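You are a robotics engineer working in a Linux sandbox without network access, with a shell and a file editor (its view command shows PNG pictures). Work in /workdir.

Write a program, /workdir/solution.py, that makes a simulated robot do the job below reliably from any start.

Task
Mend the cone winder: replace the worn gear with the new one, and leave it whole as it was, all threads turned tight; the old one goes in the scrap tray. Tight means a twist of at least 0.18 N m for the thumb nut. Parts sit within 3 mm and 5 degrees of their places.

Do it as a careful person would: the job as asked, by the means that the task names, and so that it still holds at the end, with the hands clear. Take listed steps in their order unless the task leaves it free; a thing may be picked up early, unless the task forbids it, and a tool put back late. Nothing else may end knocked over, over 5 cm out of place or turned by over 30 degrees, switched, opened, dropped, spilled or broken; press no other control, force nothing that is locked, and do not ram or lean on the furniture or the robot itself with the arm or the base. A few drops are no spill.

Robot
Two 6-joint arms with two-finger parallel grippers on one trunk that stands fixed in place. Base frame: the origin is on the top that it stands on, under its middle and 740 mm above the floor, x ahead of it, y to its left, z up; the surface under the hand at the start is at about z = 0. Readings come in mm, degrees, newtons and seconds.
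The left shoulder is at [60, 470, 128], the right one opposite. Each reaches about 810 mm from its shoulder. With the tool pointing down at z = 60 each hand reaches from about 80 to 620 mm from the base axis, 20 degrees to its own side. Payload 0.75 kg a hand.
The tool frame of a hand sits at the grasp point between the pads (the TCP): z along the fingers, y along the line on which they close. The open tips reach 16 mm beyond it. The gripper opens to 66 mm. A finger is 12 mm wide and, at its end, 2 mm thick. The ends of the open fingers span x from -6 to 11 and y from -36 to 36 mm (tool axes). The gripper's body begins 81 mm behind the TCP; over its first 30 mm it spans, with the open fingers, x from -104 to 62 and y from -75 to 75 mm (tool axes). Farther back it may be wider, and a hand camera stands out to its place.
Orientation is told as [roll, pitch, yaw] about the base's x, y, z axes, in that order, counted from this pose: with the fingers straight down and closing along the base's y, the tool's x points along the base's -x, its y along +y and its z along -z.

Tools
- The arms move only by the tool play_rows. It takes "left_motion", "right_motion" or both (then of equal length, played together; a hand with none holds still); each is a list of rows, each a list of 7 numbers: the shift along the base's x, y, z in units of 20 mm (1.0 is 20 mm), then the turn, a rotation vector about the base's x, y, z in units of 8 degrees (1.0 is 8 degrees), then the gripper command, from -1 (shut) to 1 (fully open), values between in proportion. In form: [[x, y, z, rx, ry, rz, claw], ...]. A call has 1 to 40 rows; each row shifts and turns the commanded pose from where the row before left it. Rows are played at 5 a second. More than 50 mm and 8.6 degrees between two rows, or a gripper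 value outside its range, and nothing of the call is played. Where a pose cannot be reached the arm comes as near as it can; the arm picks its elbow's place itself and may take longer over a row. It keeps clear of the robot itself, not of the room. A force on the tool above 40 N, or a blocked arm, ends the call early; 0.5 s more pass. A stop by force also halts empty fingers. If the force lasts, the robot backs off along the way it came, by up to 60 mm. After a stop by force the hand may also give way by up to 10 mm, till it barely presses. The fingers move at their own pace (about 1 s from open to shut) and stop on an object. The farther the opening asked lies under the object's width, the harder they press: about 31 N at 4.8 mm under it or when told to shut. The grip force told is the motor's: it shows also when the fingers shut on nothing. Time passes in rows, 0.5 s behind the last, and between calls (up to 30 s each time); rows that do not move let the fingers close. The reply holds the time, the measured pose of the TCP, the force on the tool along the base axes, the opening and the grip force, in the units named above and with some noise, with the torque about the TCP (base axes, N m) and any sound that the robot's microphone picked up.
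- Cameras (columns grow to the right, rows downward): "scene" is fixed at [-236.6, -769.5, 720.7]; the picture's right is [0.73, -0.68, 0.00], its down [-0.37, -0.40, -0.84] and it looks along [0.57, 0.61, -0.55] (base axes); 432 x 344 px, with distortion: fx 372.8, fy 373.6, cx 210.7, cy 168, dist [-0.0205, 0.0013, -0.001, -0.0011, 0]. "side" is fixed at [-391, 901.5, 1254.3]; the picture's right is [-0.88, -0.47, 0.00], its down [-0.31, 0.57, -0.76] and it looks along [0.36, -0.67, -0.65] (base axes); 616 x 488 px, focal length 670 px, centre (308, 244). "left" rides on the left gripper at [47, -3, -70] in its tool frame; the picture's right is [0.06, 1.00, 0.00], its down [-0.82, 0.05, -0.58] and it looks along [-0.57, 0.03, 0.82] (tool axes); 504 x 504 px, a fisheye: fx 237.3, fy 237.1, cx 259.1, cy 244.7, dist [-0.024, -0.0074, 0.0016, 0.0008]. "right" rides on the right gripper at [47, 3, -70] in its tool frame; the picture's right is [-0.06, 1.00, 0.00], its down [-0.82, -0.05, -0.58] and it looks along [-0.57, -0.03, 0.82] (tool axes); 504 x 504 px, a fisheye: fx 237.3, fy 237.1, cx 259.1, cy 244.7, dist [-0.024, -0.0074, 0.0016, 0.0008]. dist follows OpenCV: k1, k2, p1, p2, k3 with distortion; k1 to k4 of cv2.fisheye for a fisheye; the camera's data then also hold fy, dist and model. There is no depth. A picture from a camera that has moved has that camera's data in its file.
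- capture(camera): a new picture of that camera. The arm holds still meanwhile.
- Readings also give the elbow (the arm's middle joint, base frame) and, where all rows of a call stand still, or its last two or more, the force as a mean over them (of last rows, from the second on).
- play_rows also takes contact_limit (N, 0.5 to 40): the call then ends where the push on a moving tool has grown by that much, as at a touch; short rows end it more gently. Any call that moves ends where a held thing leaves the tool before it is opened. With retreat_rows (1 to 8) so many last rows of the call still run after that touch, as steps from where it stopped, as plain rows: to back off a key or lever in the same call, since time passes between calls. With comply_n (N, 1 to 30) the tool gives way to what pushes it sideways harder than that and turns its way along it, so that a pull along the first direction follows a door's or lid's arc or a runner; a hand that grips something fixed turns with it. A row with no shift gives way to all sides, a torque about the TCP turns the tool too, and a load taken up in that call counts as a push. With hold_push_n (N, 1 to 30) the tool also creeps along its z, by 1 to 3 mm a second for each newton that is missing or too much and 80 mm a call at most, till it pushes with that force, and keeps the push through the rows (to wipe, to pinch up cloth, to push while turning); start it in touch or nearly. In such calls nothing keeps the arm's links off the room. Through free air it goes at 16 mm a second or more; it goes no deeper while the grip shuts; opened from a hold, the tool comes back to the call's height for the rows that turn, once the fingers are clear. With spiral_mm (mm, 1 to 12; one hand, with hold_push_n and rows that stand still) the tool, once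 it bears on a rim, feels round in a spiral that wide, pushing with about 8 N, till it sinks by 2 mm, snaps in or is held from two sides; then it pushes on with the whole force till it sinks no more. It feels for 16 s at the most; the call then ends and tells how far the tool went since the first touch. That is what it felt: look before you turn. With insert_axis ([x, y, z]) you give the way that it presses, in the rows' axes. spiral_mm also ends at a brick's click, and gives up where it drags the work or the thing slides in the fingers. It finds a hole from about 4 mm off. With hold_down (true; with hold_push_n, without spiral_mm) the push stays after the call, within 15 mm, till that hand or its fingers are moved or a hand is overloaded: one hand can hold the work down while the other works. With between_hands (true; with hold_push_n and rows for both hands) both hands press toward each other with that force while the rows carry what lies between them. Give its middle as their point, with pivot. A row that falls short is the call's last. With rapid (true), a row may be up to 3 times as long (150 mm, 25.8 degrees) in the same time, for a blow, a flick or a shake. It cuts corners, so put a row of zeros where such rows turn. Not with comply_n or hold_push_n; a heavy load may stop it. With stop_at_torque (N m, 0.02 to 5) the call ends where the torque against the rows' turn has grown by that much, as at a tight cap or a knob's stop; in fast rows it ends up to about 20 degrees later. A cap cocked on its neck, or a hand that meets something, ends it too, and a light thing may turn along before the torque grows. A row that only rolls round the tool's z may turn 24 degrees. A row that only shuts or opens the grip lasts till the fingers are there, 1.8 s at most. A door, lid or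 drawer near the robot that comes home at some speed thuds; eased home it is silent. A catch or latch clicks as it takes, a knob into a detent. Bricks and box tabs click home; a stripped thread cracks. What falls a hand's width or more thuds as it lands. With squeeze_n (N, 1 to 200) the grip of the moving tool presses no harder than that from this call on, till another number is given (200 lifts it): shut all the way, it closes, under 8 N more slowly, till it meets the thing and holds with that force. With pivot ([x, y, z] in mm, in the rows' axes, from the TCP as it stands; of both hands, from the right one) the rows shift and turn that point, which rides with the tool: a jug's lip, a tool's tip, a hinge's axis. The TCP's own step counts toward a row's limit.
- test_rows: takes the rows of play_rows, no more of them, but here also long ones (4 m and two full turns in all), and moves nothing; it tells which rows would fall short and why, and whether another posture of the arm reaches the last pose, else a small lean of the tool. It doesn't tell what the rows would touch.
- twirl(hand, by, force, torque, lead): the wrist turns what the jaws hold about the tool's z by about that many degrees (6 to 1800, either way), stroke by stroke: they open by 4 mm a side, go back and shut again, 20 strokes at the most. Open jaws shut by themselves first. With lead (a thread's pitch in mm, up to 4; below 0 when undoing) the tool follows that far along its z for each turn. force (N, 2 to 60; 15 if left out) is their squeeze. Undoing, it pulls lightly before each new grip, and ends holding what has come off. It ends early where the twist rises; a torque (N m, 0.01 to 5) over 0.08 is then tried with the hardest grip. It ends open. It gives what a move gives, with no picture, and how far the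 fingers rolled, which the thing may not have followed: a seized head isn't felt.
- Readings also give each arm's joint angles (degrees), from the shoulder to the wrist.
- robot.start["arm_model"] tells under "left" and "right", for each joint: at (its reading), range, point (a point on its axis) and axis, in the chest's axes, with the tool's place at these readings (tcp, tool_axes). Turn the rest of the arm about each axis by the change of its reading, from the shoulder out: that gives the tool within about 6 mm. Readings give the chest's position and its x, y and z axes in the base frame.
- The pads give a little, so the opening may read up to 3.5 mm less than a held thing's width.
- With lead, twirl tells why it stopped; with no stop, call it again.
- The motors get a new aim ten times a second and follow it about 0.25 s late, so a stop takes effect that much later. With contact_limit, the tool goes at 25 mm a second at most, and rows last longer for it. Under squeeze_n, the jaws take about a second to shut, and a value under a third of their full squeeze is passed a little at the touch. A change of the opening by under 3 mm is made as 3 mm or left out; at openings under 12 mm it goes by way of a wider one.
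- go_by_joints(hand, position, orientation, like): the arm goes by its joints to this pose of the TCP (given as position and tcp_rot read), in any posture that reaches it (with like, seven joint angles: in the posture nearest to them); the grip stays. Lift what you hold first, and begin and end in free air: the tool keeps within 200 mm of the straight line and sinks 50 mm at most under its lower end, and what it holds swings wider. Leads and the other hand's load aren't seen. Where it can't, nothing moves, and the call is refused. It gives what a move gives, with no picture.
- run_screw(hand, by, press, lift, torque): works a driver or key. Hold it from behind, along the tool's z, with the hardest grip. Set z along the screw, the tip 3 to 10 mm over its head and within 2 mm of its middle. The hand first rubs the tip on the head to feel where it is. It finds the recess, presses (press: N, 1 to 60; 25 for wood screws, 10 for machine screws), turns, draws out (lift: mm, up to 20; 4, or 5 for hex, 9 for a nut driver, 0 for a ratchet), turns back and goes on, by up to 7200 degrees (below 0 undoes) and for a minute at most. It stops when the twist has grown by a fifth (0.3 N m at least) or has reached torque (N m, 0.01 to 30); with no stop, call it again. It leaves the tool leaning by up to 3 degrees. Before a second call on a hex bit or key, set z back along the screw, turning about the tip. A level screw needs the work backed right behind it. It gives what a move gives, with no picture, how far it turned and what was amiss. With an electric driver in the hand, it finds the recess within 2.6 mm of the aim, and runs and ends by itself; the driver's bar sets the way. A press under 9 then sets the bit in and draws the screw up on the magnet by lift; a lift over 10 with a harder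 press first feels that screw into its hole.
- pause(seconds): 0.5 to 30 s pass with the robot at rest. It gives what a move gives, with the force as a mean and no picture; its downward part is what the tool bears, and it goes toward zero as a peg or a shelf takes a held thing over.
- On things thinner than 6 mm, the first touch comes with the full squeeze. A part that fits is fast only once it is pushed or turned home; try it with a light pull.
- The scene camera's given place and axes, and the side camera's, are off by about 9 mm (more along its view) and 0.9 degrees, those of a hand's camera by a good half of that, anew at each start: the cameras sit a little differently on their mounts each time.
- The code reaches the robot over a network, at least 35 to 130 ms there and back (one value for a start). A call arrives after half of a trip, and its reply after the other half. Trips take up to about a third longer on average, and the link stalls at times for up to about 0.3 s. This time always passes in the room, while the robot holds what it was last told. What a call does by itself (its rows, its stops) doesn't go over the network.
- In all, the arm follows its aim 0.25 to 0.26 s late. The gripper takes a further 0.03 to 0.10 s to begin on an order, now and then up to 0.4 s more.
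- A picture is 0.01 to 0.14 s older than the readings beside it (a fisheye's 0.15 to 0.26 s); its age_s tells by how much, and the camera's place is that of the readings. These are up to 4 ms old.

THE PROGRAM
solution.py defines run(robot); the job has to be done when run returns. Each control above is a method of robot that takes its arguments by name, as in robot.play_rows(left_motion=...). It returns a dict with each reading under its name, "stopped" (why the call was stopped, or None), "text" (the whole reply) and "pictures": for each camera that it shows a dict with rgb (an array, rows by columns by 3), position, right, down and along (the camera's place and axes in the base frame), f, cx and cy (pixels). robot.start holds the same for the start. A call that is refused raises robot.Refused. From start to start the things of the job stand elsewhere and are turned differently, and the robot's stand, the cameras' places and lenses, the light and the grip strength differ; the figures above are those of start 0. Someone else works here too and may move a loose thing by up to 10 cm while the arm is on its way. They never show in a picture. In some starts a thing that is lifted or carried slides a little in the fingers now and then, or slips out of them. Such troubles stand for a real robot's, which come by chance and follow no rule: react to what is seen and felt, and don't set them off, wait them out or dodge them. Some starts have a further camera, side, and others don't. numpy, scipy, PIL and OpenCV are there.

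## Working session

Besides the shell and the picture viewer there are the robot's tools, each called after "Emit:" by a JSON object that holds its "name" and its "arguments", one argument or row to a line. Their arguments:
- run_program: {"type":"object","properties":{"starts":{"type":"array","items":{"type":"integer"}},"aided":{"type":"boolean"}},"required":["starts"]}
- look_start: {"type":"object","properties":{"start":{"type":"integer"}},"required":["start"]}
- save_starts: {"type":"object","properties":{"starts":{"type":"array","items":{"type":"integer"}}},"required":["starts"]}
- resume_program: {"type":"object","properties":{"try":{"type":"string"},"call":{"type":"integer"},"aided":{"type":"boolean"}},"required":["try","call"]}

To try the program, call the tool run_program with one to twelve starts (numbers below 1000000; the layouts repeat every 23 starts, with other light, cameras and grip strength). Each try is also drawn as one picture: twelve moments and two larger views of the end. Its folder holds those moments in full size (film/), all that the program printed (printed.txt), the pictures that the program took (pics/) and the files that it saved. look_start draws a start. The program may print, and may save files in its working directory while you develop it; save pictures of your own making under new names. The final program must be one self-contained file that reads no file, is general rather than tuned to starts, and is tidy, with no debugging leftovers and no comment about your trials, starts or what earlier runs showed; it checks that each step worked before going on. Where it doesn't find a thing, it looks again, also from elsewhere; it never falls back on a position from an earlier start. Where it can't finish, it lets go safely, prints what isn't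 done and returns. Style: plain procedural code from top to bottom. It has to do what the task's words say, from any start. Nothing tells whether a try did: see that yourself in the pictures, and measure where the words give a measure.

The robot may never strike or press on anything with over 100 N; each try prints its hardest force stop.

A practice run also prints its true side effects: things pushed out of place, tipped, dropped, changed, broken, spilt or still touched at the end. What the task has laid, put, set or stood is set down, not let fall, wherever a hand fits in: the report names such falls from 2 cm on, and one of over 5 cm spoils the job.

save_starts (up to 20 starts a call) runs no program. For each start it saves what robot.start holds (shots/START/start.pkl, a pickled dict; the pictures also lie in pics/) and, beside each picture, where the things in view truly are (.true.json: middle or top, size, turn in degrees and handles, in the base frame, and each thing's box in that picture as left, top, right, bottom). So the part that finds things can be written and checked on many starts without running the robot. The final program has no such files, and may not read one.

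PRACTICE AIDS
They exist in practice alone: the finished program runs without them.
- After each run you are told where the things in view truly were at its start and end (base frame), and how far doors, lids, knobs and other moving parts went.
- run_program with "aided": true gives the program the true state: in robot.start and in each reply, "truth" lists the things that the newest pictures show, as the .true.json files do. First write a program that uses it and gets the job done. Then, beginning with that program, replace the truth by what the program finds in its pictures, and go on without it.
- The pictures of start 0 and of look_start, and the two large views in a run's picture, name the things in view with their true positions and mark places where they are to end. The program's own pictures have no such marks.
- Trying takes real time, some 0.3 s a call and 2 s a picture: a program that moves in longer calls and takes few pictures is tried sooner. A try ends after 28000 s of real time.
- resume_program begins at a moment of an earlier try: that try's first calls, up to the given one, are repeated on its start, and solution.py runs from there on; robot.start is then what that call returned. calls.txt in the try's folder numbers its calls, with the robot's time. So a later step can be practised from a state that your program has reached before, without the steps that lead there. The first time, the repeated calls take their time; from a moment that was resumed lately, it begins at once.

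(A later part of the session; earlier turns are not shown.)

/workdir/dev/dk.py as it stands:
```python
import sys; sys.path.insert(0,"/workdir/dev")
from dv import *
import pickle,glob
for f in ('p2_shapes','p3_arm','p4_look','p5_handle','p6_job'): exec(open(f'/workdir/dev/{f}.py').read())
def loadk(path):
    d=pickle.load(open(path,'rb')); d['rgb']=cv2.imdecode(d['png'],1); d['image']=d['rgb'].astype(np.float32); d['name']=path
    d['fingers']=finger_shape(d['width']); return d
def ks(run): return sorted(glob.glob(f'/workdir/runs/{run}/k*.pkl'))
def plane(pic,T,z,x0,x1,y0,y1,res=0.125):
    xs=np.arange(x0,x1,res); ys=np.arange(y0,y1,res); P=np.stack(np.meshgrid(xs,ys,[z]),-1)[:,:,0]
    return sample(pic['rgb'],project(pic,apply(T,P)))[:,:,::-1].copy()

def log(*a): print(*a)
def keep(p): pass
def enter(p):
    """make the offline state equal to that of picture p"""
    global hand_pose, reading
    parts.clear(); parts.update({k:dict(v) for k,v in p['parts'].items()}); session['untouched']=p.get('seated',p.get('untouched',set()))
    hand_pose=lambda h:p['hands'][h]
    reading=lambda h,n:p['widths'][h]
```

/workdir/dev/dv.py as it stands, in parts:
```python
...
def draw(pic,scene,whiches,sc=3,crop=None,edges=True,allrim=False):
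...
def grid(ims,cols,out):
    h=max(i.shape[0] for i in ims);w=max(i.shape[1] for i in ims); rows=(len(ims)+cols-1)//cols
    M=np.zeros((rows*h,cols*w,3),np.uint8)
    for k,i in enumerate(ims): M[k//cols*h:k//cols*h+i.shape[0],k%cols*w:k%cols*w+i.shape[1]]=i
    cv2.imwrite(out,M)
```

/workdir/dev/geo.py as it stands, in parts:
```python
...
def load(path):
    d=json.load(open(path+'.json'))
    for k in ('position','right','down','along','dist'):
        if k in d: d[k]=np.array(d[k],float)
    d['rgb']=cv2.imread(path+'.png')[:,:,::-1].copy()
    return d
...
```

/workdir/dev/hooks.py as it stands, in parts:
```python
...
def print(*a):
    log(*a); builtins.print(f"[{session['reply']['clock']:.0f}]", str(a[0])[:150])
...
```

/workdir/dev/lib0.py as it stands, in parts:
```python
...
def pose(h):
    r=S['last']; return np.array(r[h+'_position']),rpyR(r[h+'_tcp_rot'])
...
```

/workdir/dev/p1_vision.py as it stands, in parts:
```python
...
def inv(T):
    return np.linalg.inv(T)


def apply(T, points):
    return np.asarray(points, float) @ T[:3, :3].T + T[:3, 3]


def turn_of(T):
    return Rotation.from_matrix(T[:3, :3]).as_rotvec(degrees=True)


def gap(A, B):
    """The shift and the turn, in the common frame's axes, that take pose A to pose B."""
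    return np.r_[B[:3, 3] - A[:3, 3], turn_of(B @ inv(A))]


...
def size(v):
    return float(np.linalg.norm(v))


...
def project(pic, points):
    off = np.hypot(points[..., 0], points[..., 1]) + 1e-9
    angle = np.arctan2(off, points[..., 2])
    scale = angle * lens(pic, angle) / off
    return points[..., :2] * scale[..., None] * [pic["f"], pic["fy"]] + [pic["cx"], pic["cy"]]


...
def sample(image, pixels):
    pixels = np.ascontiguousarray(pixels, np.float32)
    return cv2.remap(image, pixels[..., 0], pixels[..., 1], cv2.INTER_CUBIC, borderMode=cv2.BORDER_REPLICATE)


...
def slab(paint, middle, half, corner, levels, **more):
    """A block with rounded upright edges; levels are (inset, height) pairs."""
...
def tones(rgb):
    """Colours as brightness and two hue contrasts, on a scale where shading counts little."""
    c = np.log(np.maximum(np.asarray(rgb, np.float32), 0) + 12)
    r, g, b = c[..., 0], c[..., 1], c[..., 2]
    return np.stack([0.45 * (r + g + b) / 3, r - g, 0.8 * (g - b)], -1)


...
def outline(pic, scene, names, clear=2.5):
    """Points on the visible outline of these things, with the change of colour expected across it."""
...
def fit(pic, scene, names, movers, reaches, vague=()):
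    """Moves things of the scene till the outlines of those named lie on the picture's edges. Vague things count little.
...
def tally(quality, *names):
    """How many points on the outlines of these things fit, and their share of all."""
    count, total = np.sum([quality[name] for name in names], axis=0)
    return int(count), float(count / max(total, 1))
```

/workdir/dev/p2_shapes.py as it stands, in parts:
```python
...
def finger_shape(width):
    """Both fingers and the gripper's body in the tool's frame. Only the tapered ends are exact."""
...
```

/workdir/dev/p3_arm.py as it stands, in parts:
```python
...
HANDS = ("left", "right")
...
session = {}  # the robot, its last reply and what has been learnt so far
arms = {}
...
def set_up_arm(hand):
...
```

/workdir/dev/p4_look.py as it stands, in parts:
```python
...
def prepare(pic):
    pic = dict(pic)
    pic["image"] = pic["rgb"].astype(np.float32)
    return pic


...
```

```bash
cd /workdir; cat > /tmp/m2.py <<'E'
exec(open('/workdir/dev/dk.py').read())
def log(*a): pass
def cands(hand,pic,given):
    backdrop = [slab("mat", (0, 0), (3000, 3000), 1, [(0, 200), (0, 210)], step=1e4, trust=0)]
    def fitted(T, spread, reaches):
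        scene = {hand: (pic["fingers"], T), "backdrop": (backdrop, given)}
        scene, quality, _ = fit(pic, scene, [hand], [([hand], T, spread)], reaches)
        return (*tally(quality, hand), scene[hand][1])
    shifts = [(x, y, z) for x in (-6, 0, 6) for y in (-6, 0, 6) for z in range(-24, 25, 8)]
    tries = [fitted(pose(shift) @ given, (5, 5, 5, 0.1, 0.1, 0.1), (14, 8, 4, 2)) for shift in shifts]
    tries.sort(key=lambda f:-f[0]); out=[]
    for t in tries[:10]:
        r=fitted(t[2], (2, 2, 2, 0.3, 0.3, 0.3), (4, 2, 2))
        print('  ',t[0],round(t[1],2),gap(inv(given),inv(t[2]))[:3],'->',r[0],round(r[1],2),gap(inv(given),inv(r[2]))); out.append(r)
    return out,backdrop
st=pickle.load(open(f'/workdir/shots/324/start.pkl','rb')); session['reply']=st
h='right'; set_up_arm(h); pic=prepare(st['pictures'][h]); pic['fingers']=finger_shape(66); given=inv(arms[h]['given mount'])
o,b=cands(h,pic,given); ims=[draw(pic,{h:(pic['fingers'],o[0][2]),'b':(b,given)},[h],sc=1.5)]
for k in ks('048_start324')[:6]:
    p=loadk(k)
    if p['hand']!=h: continue
    print(k,p['width']); o,b=cands(h,p,given); ims.append(draw(p,{h:(p['fingers'],p['tool']),'b':(b,given)},[h],sc=1.5))
grid(ims[:6],3,'v/a1.png')
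E
python3 /tmp/m2.py
```

```text
   159 0.83 [-6.2  -2.63  4.87] -> 159 0.83 [-6.18 -2.76  4.88 -0.03 -0.05 -0.09]
   159 0.83 [-6.17 -2.67  4.77] -> 161 0.84 [-6.19 -2.8   4.79 -0.02 -0.05 -0.13]
   158 0.82 [-6.22 -2.62  4.98] -> 161 0.84 [-6.19 -2.76  4.92 -0.04 -0.05 -0.09]
   158 0.82 [-6.2  -2.65  4.92] -> 159 0.83 [-6.18 -2.76  4.89 -0.03 -0.05 -0.09]
   152 0.79 [-6.3  -2.57  5.22] -> 159 0.83 [-6.19 -2.75  4.96 -0.04 -0.05 -0.08]
   132 0.71 [-3.3   0.62 -7.27] -> 132 0.71 [-3.21  0.54 -7.25 -0.1  -0.03  0.06]
   130 0.7 [-3.21  0.6  -7.59] -> 132 0.71 [-3.2   0.53 -7.34 -0.09 -0.03  0.05]
   129 0.69 [-3.2   0.59 -7.61] -> 132 0.71 [-3.2   0.53 -7.34 -0.09 -0.03  0.05]
   123 0.65 [-4.97 -1.19 -0.12] -> 125 0.66 [-4.89 -1.23  0.04 -0.07 -0.07  0.07]
   110 0.66 [ -0.22  -1.62 -15.85] -> 111 0.65 [ -0.29  -1.66 -15.7    0.01   0.01  -0.04]
/workdir/runs/048_start324/k0074.2_0.pkl 65.9
   161 0.84 [-6.26 -2.55  4.8 ] -> 163 0.85 [-6.26 -2.7   5.07 -0.02 -0.08 -0.12]
   157 0.82 [-6.33 -2.54  5.14] -> 164 0.85 [-6.28 -2.69  5.13 -0.02 -0.07 -0.12]
   154 0.8 [-6.35 -2.53  5.22] -> 163 0.85 [-6.29 -2.69  5.15 -0.02 -0.07 -0.12]
   136 0.7 [-6.18  2.94  8.74] -> 136 0.7 [-6.08  2.85  8.25 -0.14 -0.07  0.06]
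   135 0.7 [-6.07  2.88  8.02] -> 135 0.7 [-6.06  2.84  8.06 -0.15 -0.07  0.08]
   134 0.69 [-6.08  2.9   8.05] -> 135 0.7 [-6.06  2.84  8.07 -0.15 -0.07  0.08]
   130 0.66 [-9.32 -0.02 13.32] -> 132 0.67 [-9.3  -0.04 13.56 -0.11 -0.02  0.07]
   130 0.7 [-3.12  0.52 -4.49] -> 135 0.73 [-3.13  0.51 -4.86 -0.19 -0.05  0.19]
   130 0.66 [-9.32 -0.03 13.39] -> 132 0.67 [-9.3  -0.03 13.58 -0.11 -0.02  0.07]
   129 0.69 [-3.12  0.52 -4.19] -> 130 0.7 [-3.12  0.5  -4.75 -0.18 -0.05  0.16]
/workdir/runs/048_start324/k0077.3_1.pkl 65.9
   163 0.85 [-6.26 -2.54  4.83] -> 164 0.85 [-6.27 -2.71  5.1  -0.02 -0.08 -0.13]
   154 0.8 [-6.34 -2.55  5.16] -> 161 0.84 [-6.29 -2.7   5.17 -0.02 -0.07 -0.12]
   153 0.8 [-6.35 -2.54  5.24] -> 161 0.84 [-6.29 -2.7   5.17 -0.02 -0.07 -0.12]
   136 0.7 [-6.18  2.93  8.76] -> 135 0.7 [-6.08  2.85  8.26 -0.14 -0.07  0.07]
   134 0.69 [-6.09  2.9   8.07] -> 135 0.7 [-6.08  2.85  8.09 -0.15 -0.07  0.08]
   134 0.69 [-6.08  2.88  8.06] -> 135 0.7 [-6.08  2.85  8.08 -0.15 -0.07  0.08]
   131 0.66 [-9.33 -0.03 13.44] -> 132 0.67 [-9.31 -0.04 13.6  -0.11 -0.02  0.07]
   130 0.7 [-3.11  0.53 -4.44] -> 133 0.72 [-3.12  0.5  -4.82 -0.19 -0.05  0.18]
   130 0.69 [-3.11  0.51 -4.21] -> 130 0.7 [-3.12  0.49 -4.74 -0.18 -0.05  0.16]
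   128 0.69 [-3.35  0.57 -7.16] -> 129 0.69 [-3.33  0.47 -6.89 -0.13 -0.01  0.08]
/workdir/runs/048_start324/k0080.8_2.pkl 65.9
   146 0.76 [-6.29 -2.62  5.08] -> 156 0.81 [-6.3  -2.83  4.93  0.01 -0.05 -0.2 ]
   146 0.76 [-6.27 -2.63  5.04] -> 157 0.82 [-6.3  -2.83  4.92  0.01 -0.05 -0.21]
   145 0.76 [-6.3  -2.61  5.19] -> 155 0.81 [-6.3  -2.81  4.98 -0.   -0.05 -0.18]
   145 0.76 [-6.29 -2.63  5.16] -> 155 0.81 [-6.3  -2.82  4.96 -0.   -0.05 -0.19]
   144 0.75 [-6.12 -2.72  4.43] -> 156 0.81 [-6.28 -2.86  4.7   0.03 -0.05 -0.24]
   134 0.68 [-9.43  0.01 13.75] -> 136 0.69 [-9.34 -0.03 13.69 -0.12 -0.02  0.08]
   133 0.68 [-9.43  0.   13.72] -> 136 0.69 [-9.34 -0.04 13.68 -0.12 -0.02  0.08]
   130 0.66 [-9.35 -0.03 13.4 ] -> 133 0.68 [-9.34 -0.05 13.63 -0.12 -0.02  0.07]
   128 0.65 [-9.37 -0.03 13.51] -> 133 0.68 [-9.34 -0.05 13.65 -0.12 -0.02  0.07]
   116 0.61 [-5.09 -1.28  0.22] -> 116 0.61 [-5.   -1.31  0.29 -0.06 -0.08  0.04]
/workdir/runs/048_start324/k0100.3_4.pkl 55.9
   163 0.86 [-6.27 -2.25  4.63] -> 164 0.87 [-6.2  -2.38  4.62  0.03 -0.09 -0.17]
   162 0.86 [-6.29 -2.22  4.7 ] -> 164 0.87 [-6.21 -2.37  4.65  0.03 -0.09 -0.16]
   160 0.85 [-6.3  -2.23  4.77] -> 164 0.87 [-6.21 -2.38  4.66  0.03 -0.09 -0.16]
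   152 0.8 [-6.53 -2.14  5.58] -> 165 0.87 [-6.29 -2.33  4.98  0.02 -0.09 -0.14]
   135 0.73 [-3.24  0.52 -4.43] -> 144 0.78 [-3.18  0.47 -4.69 -0.2  -0.05  0.18]
   134 0.73 [-3.25  0.54 -4.37] -> 143 0.78 [-3.18  0.47 -4.67 -0.2  -0.05  0.18]
   131 0.72 [-3.21  0.52 -7.35] -> 136 0.74 [-3.25  0.45 -6.91 -0.15 -0.02  0.1 ]
   130 0.71 [-3.23  0.55 -7.32] -> 137 0.75 [-3.25  0.46 -6.9  -0.15 -0.02  0.1 ]
   119 0.66 [ -0.86  -0.94 -13.67] -> 120 0.67 [ -0.79  -0.99 -13.75  -0.08  -0.02   0.06]
   112 0.58 [-6.57  2.67  8.94] -> 115 0.6 [-6.57  2.62  8.95 -0.11 -0.04  0.06]
/workdir/runs/048_start324/k0102.5_5.pkl 55.9
   169 0.89 [-6.28 -2.24  4.7 ] -> 167 0.88 [-6.21 -2.37  4.67  0.02 -0.08 -0.14]
   169 0.89 [-6.33 -2.21  4.87] -> 168 0.88 [-6.22 -2.37  4.72  0.02 -0.08 -0.14]
   168 0.89 [-6.26 -2.26  4.65] -> 169 0.89 [-6.21 -2.38  4.67  0.02 -0.08 -0.15]
   168 0.89 [-6.29 -2.24  4.78] -> 168 0.88 [-6.21 -2.37  4.7   0.02 -0.08 -0.14]
   163 0.86 [-6.51 -2.13  5.53] -> 173 0.91 [-6.29 -2.34  4.98  0.01 -0.08 -0.13]
   134 0.73 [-3.21  0.5  -4.19] -> 136 0.74 [-3.16  0.45 -4.44 -0.16 -0.05  0.12]
   133 0.72 [-3.21  0.52 -4.17] -> 136 0.74 [-3.16  0.45 -4.44 -0.16 -0.05  0.12]
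   132 0.72 [-3.24  0.55 -7.26] -> 139 0.76 [-3.25  0.45 -6.89 -0.14 -0.02  0.09]
   132 0.72 [-3.23  0.53 -7.29] -> 139 0.76 [-3.25  0.45 -6.91 -0.14 -0.02  0.09]
   111 0.58 [-6.58  2.66  9.  ] -> 113 0.59 [-6.57  2.62  9.03 -0.1  -0.04  0.06]
```

View /workdir/v/a1.png

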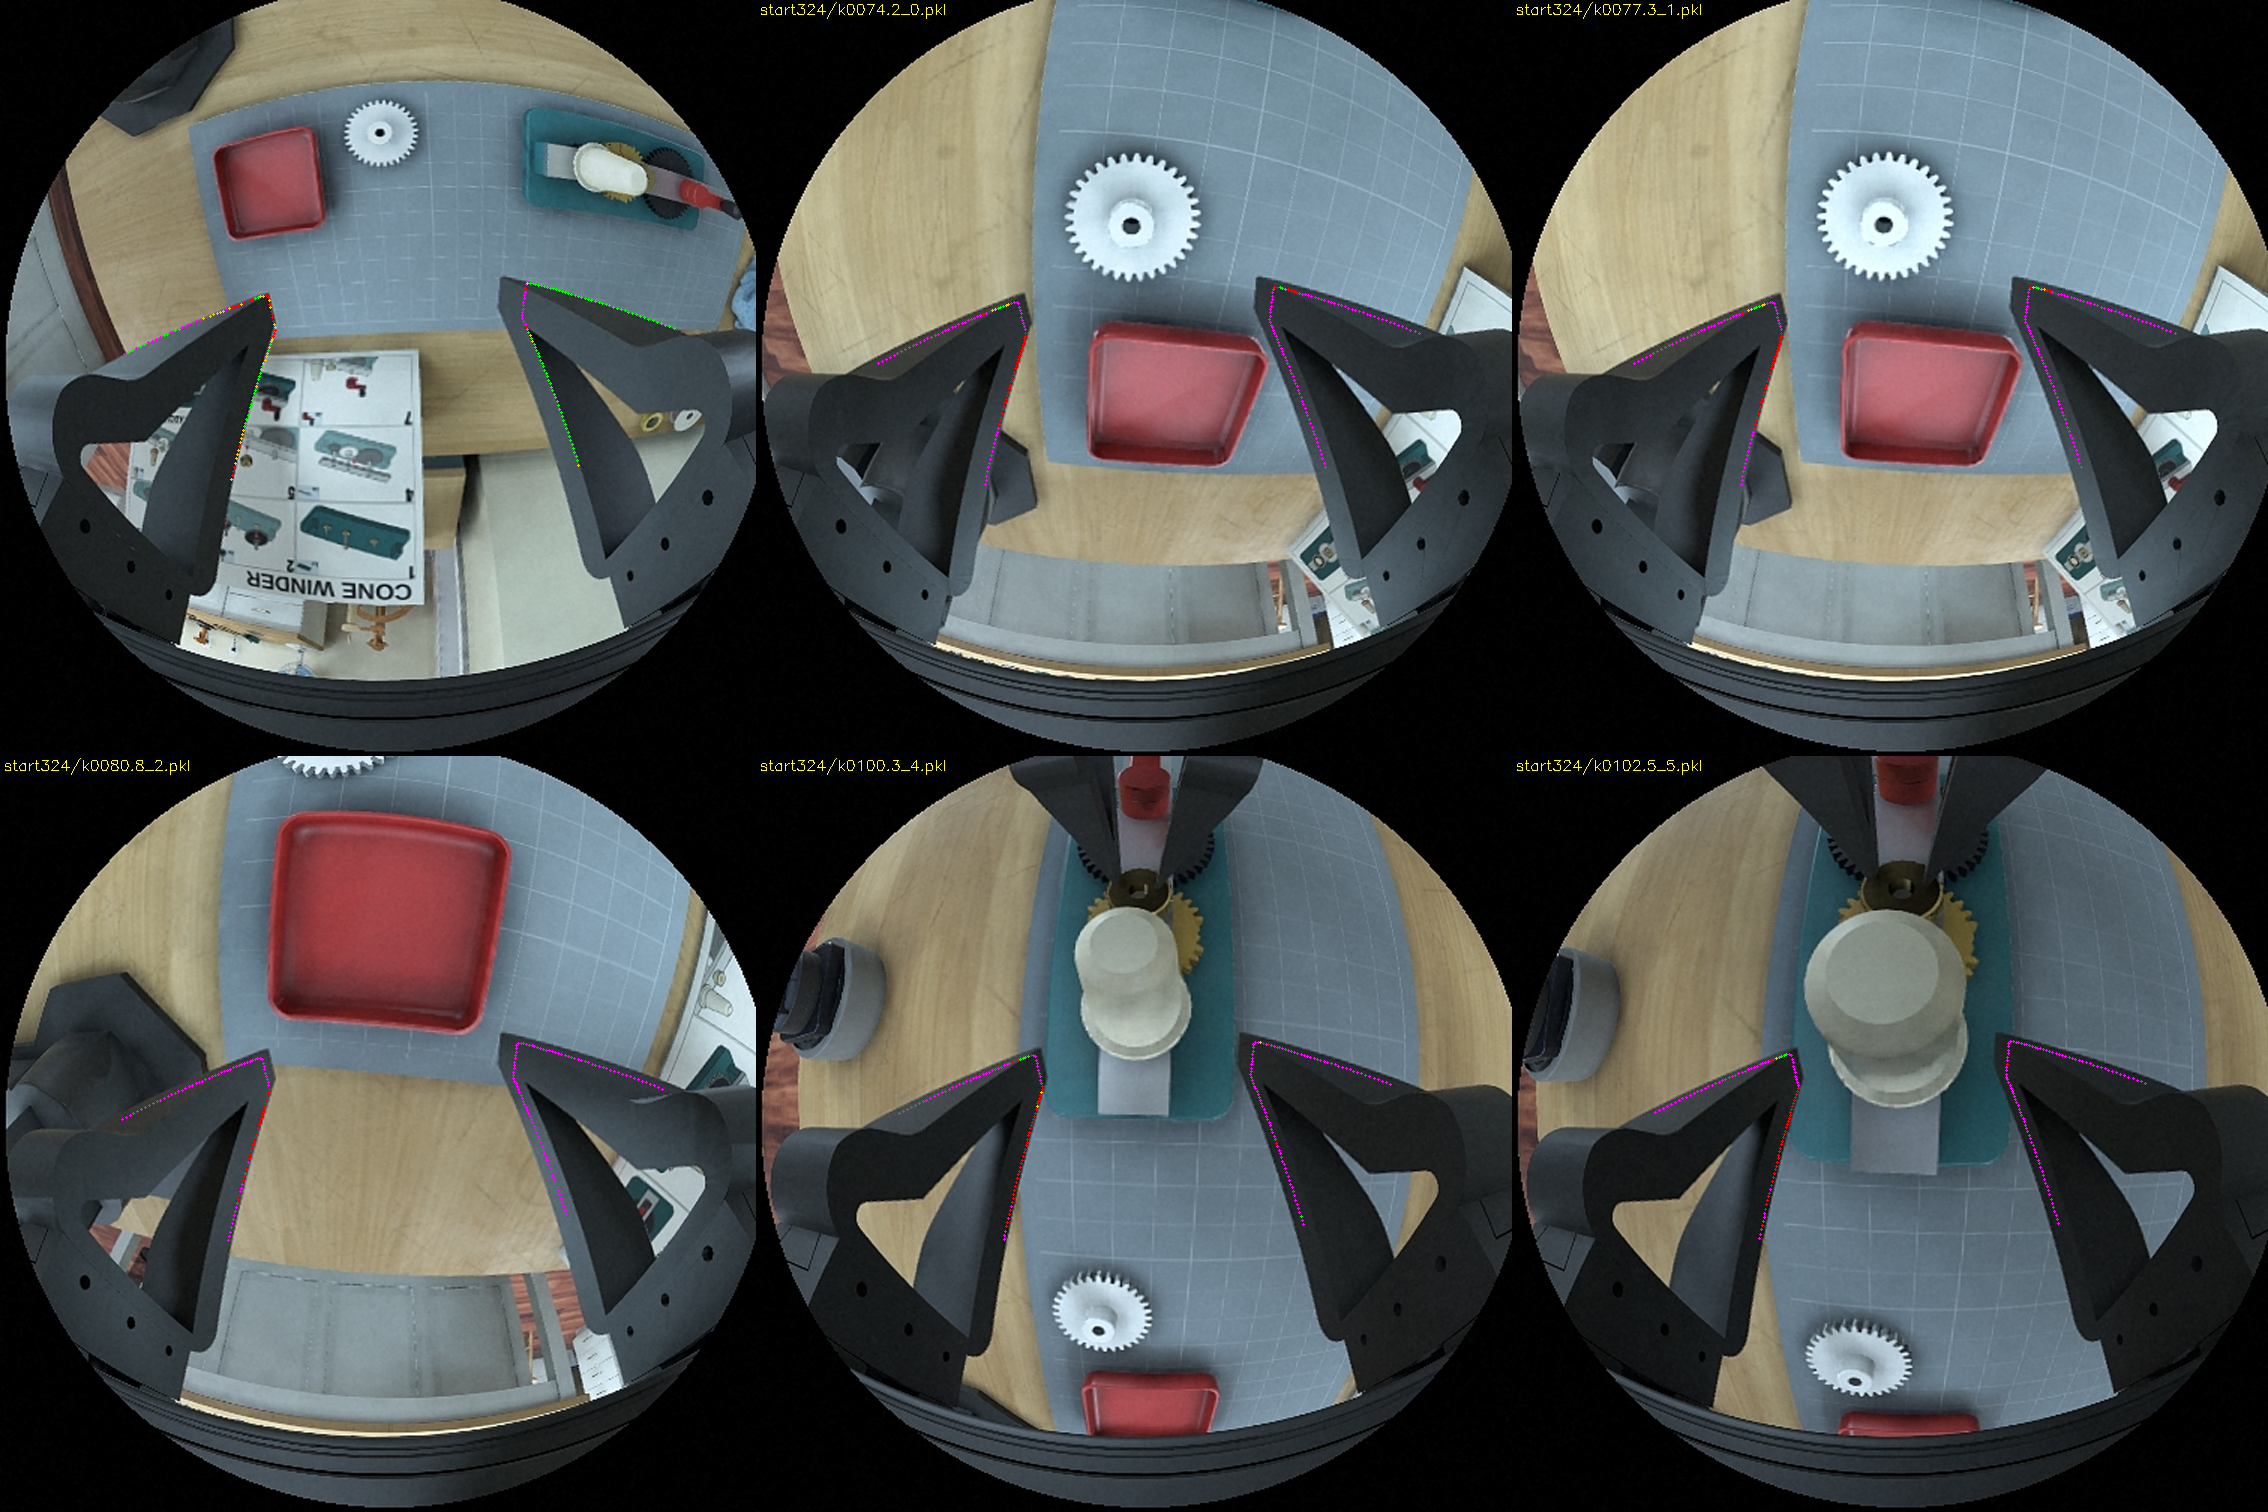

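```bash
cd /workdir; mkdir -p dev/old/ctx9; cp dev/p*.py dev/hooks.py dev/old/ctx9/; cat > dev/m3.py <<'E'
exec(open('/workdir/dev/dk.py').read())
import time as _t
def log(*a): pass
def ff(pic,given,verbose=False):
    hand=pic['hand']
    backdrop = [slab("mat", (0, 0), (3000, 3000), 1, [(0, 200), (0, 210)], step=1e4, trust=0)]
    def scene_at(T): return {hand: (pic["fingers"], T), "backdrop": (backdrop, given)}
    line=outline(pic,scene_at(given),[hand])
    points,normal=apply(given,line['points'][::2]),2.5*line['normal'][::2]
    level=tones(cv2.GaussianBlur(pic['image'],(0,0),1.0))[...,0]
    across=np.arange(-15,15.1,1.0)
    res=[]
    for depth in range(-34,35):
        shifts=np.stack(np.meshgrid(across,across,[depth]),-1).reshape(-1,1,3)
        pixels=project(pic,points+shifts)
        sc=np.clip((sample(level,pixels+normal)-sample(level,pixels-normal))/0.3,-1,1).mean(1)
        res.append((sc.max(),shifts[sc.argmax(),0]))
    res.sort(key=lambda r:-r[0]); out=[]
    for s,shift in res[:12]:
        T=pose(shift)@given
        scene,q,_=fit(pic,scene_at(T),[hand],[([hand],T,(2,2,2,.3,.3,.3))],(4,2,2))
        out.append((round(float(s),2),shift,*tally(q,hand),gap(given,scene[hand][1])[:3],scene[hand][1]))
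    return out,res
if __name__=='__main__':
  D=[]
  for n in sys.argv[1:]:
    st=pickle.load(open(f'/workdir/shots/{n}/start.pkl','rb')); session['reply']=st
    for h in HANDS:
        set_up_arm(h); pic=prepare(st['pictures'][h]); pic['fingers']=finger_shape(66); pic['hand']=h
        t1=_t.time(); o,res=ff(pic,inv(arms[h]['given mount'])); b=max(o,key=lambda r:r[2])
        rival=next(r for r in res if size(r[1]-res[0][1])>5)
        D.append(b[4])
        print(n,h,o[0][0],o[0][1],o[0][2],round(o[0][3],2),'| best',b[2],round(b[3],2),b[4],round(size(b[4]-o[0][4]),2),'| rival',round(float(rival[0]),2),round(_t.time()-t1,1))
  print(np.mean(D,0),np.std(D,0),np.abs(D).max(0))
E
python3 dev/m3.py 324 110 112 0 1 2 3 4 5 6 7 8 9 200 201 202 203 204 205 206 207 208 209 210 211 212 213 214 215 216 217
```

```text
324 left 0.95 [-2.  6.  5.] 187 0.99 | best 188 0.99 [-1.48  5.51  6.89] 0.11 | rival 0.81 1.0
324 right 0.78 [ 2. -2. -8.] 158 0.82 | best 163 0.85 [ 2.3  -2.59 -7.38] 0.42 | rival 0.75 1.0
110 left 0.97 [ -3.  -2. -13.] 194 1.0 | best 194 1.0 [ -2.65  -2.91 -11.22] 0.0 | rival 0.74 1.1
110 right 0.96 [-2. -4.  4.] 182 0.98 | best 184 0.99 [-2.01 -4.66  5.54] 0.38 | rival 0.8 1.1
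112 left 0.93 [-1. -1. 16.] 183 0.99 | best 184 1.0 [-1.11 -1.17 16.19] 0.08 | rival 0.79 1.4
112 right 0.73 [ 1.  2. -7.] 133 0.69 | best 135 0.69 [ 0.86  2.08 -8.46] 0.96 | rival 0.55 1.2
0 left 0.97 [-3.  3.  7.] 184 0.99 | best 185 0.99 [-2.8   2.57  8.29] 0.27 | rival 0.8 1.1
0 right 0.96 [3. 1. 6.] 186 1.0 | best 186 1.0 [3.25 0.62 7.34] 0.0 | rival 0.74 1.2
1 left 0.99 [-6.  5.  3.] 189 1.0 | best 189 1.0 [-5.98  4.97  3.36] 0.0 | rival 0.81 1.3
1 right 0.93 [-3. -1. -4.] 191 1.0 | best 191 1.0 [-2.9  -1.36 -3.74] 0.0 | rival 0.71 1.2
2 left 0.95 [-1.  5. -7.] 193 0.99 | best 193 0.99 [-1.    4.58 -7.  ] 0.0 | rival 0.67 1.3
2 right 0.81 [ 1.  4. -6.] 178 0.92 | best 180 0.93 [ 1.39  3.39 -5.16] 0.12 | rival 0.68 1.1
3 left 0.99 [-4.  1.  3.] 188 1.0 | best 188 1.0 [-3.67  1.01  3.4 ] 0.0 | rival 0.82 1.1
3 right 0.93 [ 2. -1. -2.] 190 1.0 | best 191 1.0 [ 1.65 -0.95 -2.32] 0.03 | rival 0.68 1.2
4 left 0.96 [  1.   3. -12.] 195 0.99 | best 196 1.0 [  1.43   2.51 -11.45] 0.08 | rival 0.66 1.1
4 right 0.94 [ 2. -2. -4.] 190 1.0 | best 190 1.0 [ 2.43 -2.4  -2.44] 0.0 | rival 0.7 1.0
5 left 0.97 [1. 2. 5.] 187 0.99 | best 188 1.0 [0.67 2.32 4.94] 0.28 | rival 0.79 1.2
5 right 0.92 [2. 2. 4.] 186 0.98 | best 187 0.99 [1.75 1.88 3.96] 0.16 | rival 0.66 1.3
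6 left 0.96 [ 0.  1. -5.] 191 0.99 | best 191 0.99 [ 0.5   0.75 -4.42] 0.0 | rival 0.68 1.2
6 right 0.92 [-3.  2. -1.] 179 0.95 | best 181 0.96 [-2.58  1.57  0.2 ] 0.13 | rival 0.69 1.2
7 left 0.96 [-3.  4.  6.] 187 0.99 | best 187 0.99 [-3.4   3.88  5.87] 0.0 | rival 0.78 1.2
7 right 0.82 [ 1.  0. -6.] 179 0.94 | best 179 0.94 [ 1.32 -0.68 -5.05] 0.0 | rival 0.69 1.3
8 left 0.92 [ 0. -2.  6.] 184 1.0 | best 186 1.0 [ 0.34 -2.79  8.06] 0.12 | rival 0.79 1.3
8 right 0.76 [ 0.  2. -9.] 159 0.82 | best 162 0.83 [-0.1   1.77 -8.94] 0.06 | rival 0.64 1.2
9 left 0.98 [-5.  4.  1.] 189 1.0 | best 189 1.0 [-4.92  3.34  3.18] 0.0 | rival 0.91 1.3
9 right 0.95 [-7.  3. -1.] 180 0.95 | best 181 0.95 [-7.07  2.63 -0.27] 0.06 | rival 0.72 1.4
200 left 1.0 [-2. -1. 21.] 184 1.0 | best 184 1.0 [-2.13 -1.35 21.92] 0.0 | rival 0.87 1.2
200 right 0.81 [-5.  3. -5.] 170 0.89 | best 171 0.89 [-4.9   3.13 -5.16] 0.23 | rival 0.68 1.1
201 left 0.94 [ -2.   1. -18.] 198 1.0 | best 198 1.0 [ -2.3    0.68 -18.45] 0.0 | rival 0.67 1.1
201 right 0.85 [-6. -1. -1.] 161 0.85 | best 162 0.86 [-5.87 -0.91 -1.56] 0.04 | rival 0.77 1.2
202 left 0.92 [-1.  1. -5.] 133 0.7 | best 152 0.77 [ -3.22   3.24 -13.18] 9.55 | rival 0.76 1.1
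202 right 0.92 [-4.  2.  7.] 171 0.92 | best 172 0.92 [-3.96  1.66  8.35] 0.17 | rival 0.78 1.1
203 left 0.95 [-2.  3.  0.] 189 1.0 | best 189 1.0 [-1.57  2.63  1.16] 0.0 | rival 0.81 1.3
203 right 0.8 [-4. -3. -6.] 154 0.81 | best 154 0.81 [-3.76 -3.08 -5.71] 0.0 | rival 0.58 1.2
204 left 0.96 [-1. -1.  0.] 187 0.99 | best 187 0.99 [-1.12 -0.41 -0.9 ] 0.0 | rival 0.82 1.4
204 right 0.84 [0. 4. 1.] 183 0.96 | best 184 0.97 [-0.07  3.58  2.08] 0.2 | rival 0.75 1.3
205 left 0.97 [ 0. -2. -2.] 190 1.0 | best 190 1.0 [-0.28 -2.3  -2.42] 0.0 | rival 0.75 1.3
205 right 0.91 [4. 3. 6.] 186 0.99 | best 187 0.99 [3.49 2.68 5.73] 0.11 | rival 0.85 1.2
206 left 0.89 [-3.  2. -9.] 188 0.97 | best 189 0.97 [-2.65  2.28 -9.1 ] 0.06 | rival 0.69 0.9
206 right 0.82 [-3. -2. -3.] 179 0.95 | best 180 0.95 [-3.22 -2.52 -2.72] 0.21 | rival 0.6 0.8
207 left 0.93 [ 1.  2. -1.] 189 0.99 | best 189 0.99 [ 0.82  1.53 -0.48] 0.0 | rival 0.73 1.0
207 right 0.73 [0. 4. 1.] 125 0.65 | best 131 0.7 [-2.68  1.44  9.64] 11.12 | rival 0.66 1.0
208 left 0.97 [-1.  2.  6.] 186 1.0 | best 186 1.0 [-0.43  1.45  7.52] 0.0 | rival 0.8 1.2
208 right 0.75 [ 1. -2.  5.] 147 0.79 | best 149 0.8 [ 0.84 -2.22  4.51] 0.18 | rival 0.71 1.3
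209 left 0.96 [-6.  4. 11.] 186 1.0 | best 186 1.0 [-5.87  4.05 11.25] 0.0 | rival 0.72 1.2
209 right 0.71 [-2.  6.  1.] 130 0.68 | best 135 0.71 [-2.51  5.48  2.65] 2.43 | rival 0.6 1.2
210 left 0.97 [-1.  4. -4.] 193 1.0 | best 193 1.0 [-0.58  4.05 -3.63] 0.0 | rival 0.71 0.9
210 right 0.91 [ 0. -3. -4.] 190 1.0 | best 190 1.0 [ 0.62 -3.4  -3.28] 0.0 | rival 0.68 1.1
211 left 0.98 [0. 0. 2.] 187 0.99 | best 188 1.0 [-0.36 -0.2   2.25] 0.16 | rival 0.74 1.0
211 right 0.89 [1. 8. 7.] 177 0.93 | best 177 0.93 [1.31 7.25 8.29] 0.0 | rival 0.85 1.1
212 left 0.99 [-6. -3.  1.] 188 1.0 | best 188 1.0 [-6.08 -2.75  1.35] 0.0 | rival 0.79 1.2
212 right 0.87 [ 3. -3. -8.] 185 0.96 | best 185 0.96 [ 3.19 -3.65 -6.48] 0.0 | rival 0.75 1.2
213 left 0.91 [ 1. -4. -1.] 187 0.99 | best 187 0.99 [ 0.75 -4.57 -0.29] 0.0 | rival 0.68 1.2
213 right 0.93 [-1. -1. -3.] 190 1.0 | best 190 1.0 [-0.69 -1.7  -1.93] 0.0 | rival 0.66 1.1
214 left 0.98 [ 1. -6.  0.] 186 0.99 | best 186 0.99 [ 1.47 -6.22  0.95] 0.0 | rival 0.78 1.2
214 right 0.86 [ 3.  5. -6.] 178 0.92 | best 178 0.92 [ 2.88  4.88 -6.  ] 0.0 | rival 0.66 1.2
215 left 0.82 [ 0. -4. -3.] 177 0.94 | best 179 0.95 [ 0.24 -4.41 -1.99] 0.27 | rival 0.6 1.3
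215 right 0.93 [-1. -7.  6.] 184 0.99 | best 185 1.0 [-0.97 -7.07  6.87] 0.19 | rival 0.68 1.3
216 left 1.0 [-4.  2.  2.] 188 1.0 | best 188 1.0 [-3.81  1.96  3.15] 0.0 | rival 0.82 1.2
216 right 0.99 [-3.  4.  2.] 189 1.0 | best 190 1.0 [-3.52  3.57  2.09] 0.13 | rival 0.73 1.1
217 left 0.96 [-1.  2. 14.] 179 0.97 | best 179 0.97 [-1.24  2.28 13.36] 0.0 | rival 0.82 1.2
217 right 0.82 [ 3. -4.  2.] 185 0.99 | best 185 0.99 [ 3.08 -4.49  3.44] 0.0 | rival 0.64 1.1
[-1.11  0.52  0.53] [2.61 3.19 7.22] [ 7.07  7.25 21.92]
```

```bash
cd /workdir; cat > /tmp/m4.py <<'E'
import sys; __name__='x'
exec(open('/workdir/dev/m3.py').read())
st=pickle.load(open(f'/workdir/shots/324/start.pkl','rb')); session['reply']=st
h='right'; set_up_arm(h); given=inv(arms[h]['given mount'])
print({k:v for k,v in st['pictures'][h].items() if k!='rgb'}); print(arms[h]['given mount'], turn_of(arms[h]['given mount']))
p=loadk(ks('048_start324')[0])
ims=[]
for w in (66,64,62,60,58,56):
    p['fingers']=finger_shape(w)
    o,res=ff(p,given); print(w,[(r[0],r[2],round(r[3],2),r[4]) for r in o[:2]])
    b=[slab("mat", (0, 0), (3000, 3000), 1, [(0, 200), (0, 210)], step=1e4, trust=0)]
    ims.append(draw(p,{h:(p['fingers'],o[0][5]),'b':(b,given)},[h],sc=2,crop=(30,160,480,400)))
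p['fingers']=finger_shape(66); o,res=ff(p,given)
for r in sorted(res,key=lambda r:r[1][2])[::2]: print(round(float(r[0]),2),r[1],end='; ')
grid(ims,2,'v/a1.png')
E
python3 /tmp/m4.py
```

```text
{'position': array([ 236.5, -209.7,  361.8]), 'right': array([ 0.06,  1.  , -0.01]), 'down': array([ 0.82, -0.04,  0.57]), 'along': array([ 0.57, -0.04, -0.82]), 'f': 237.3, 'cx': 259.1, 'cy': 244.7, 'fy': 237.1, 'dist': array([-0.02, -0.01,  0.  ,  0.  ]), 'model': 'fisheye', 'age_s': 0.218}
[[ -0.06  -0.82  -0.57  47.1 ]
 [  1.    -0.05  -0.04   2.99]
 [  0.    -0.57   0.82 -69.81]
 [  0.     0.     0.     1.  ]] [-26.67 -28.55  90.15]
66 [(0.91, 130, 0.7, array([-0.77, -5.23,  2.1 ])), (0.89, 151, 0.81, array([-0.84, -6.32,  3.37]))]
64 [(0.89, 163, 0.87, array([-0.83, -5.27, -0.29])), (0.86, 172, 0.91, array([-0.84, -5.15, -0.46]))]
62 [(0.87, 154, 0.82, array([-0.75, -4.35, -3.87])), (0.82, 148, 0.79, array([-0.75, -4.33, -3.95]))]
60 [(0.83, 139, 0.73, array([-0.64, -3.56, -7.28])), (0.79, 140, 0.74, array([-0.64, -3.58, -7.2 ]))]
58 [(0.8, 132, 0.69, array([ -0.52,  -2.75, -10.62])), (0.77, 133, 0.69, array([ -0.51,  -2.71, -10.72]))]
56 [(0.8, 134, 0.69, array([ -0.51,  -1.69, -14.36])), (0.73, 134, 0.69, array([ -0.48,  -1.8 , -14.11]))]
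0.4 [  5.   6. -34.]; 0.39 [  4.   5. -32.]; 0.5 [  3.   5. -30.]; 0.56 [  3.   4. -28.]; 0.61 [  2.   4. -26.]; 0.65 [  2.   3. -24.]; 0.62 [  1.   2. -22.]; 0.65 [  0.   2. -20.]; 0.7 [  0.   1. -18.]; 0.65 [  0.   0. -16.]; 0.61 [ -1.   0. -14.]; 0.66 [ -3.   1. -12.]; 0.71 [  2.  -1. -10.]; 0.76 [ 2. -2. -8.]; 0.75 [ 2. -3. -6.]; 0.68 [ 2. -4. -4.]; 0.7 [-1. -4. -2.]; 0.82 [-1. -5.  0.]; 0.84 [-1. -5.  2.]; 0.88 [-1. -6.  4.]; 0.75 [-1. -7.  6.]; 0.67 [ 1. -7.  8.]; 0.67 [ 1. -8. 10.]; 0.65 [ 2. -9. 12.]; 0.64 [ 2. -9. 14.]; 0.63 [  3. -10.  16.]; 0.62 [  3. -11.  18.]; 0.6 [  4. -12.  20.]; 0.57 [  4. -12.  22.]; 0.58 [  5. -13.  24.]; 0.51 [  5. -14.  26.]; 0.5 [ -9. -11.  28.]; 0.52 [-10. -11.  30.]; 0.51 [-11. -11.  32.]; 0.5 [-11. -12.  34.]; 
```

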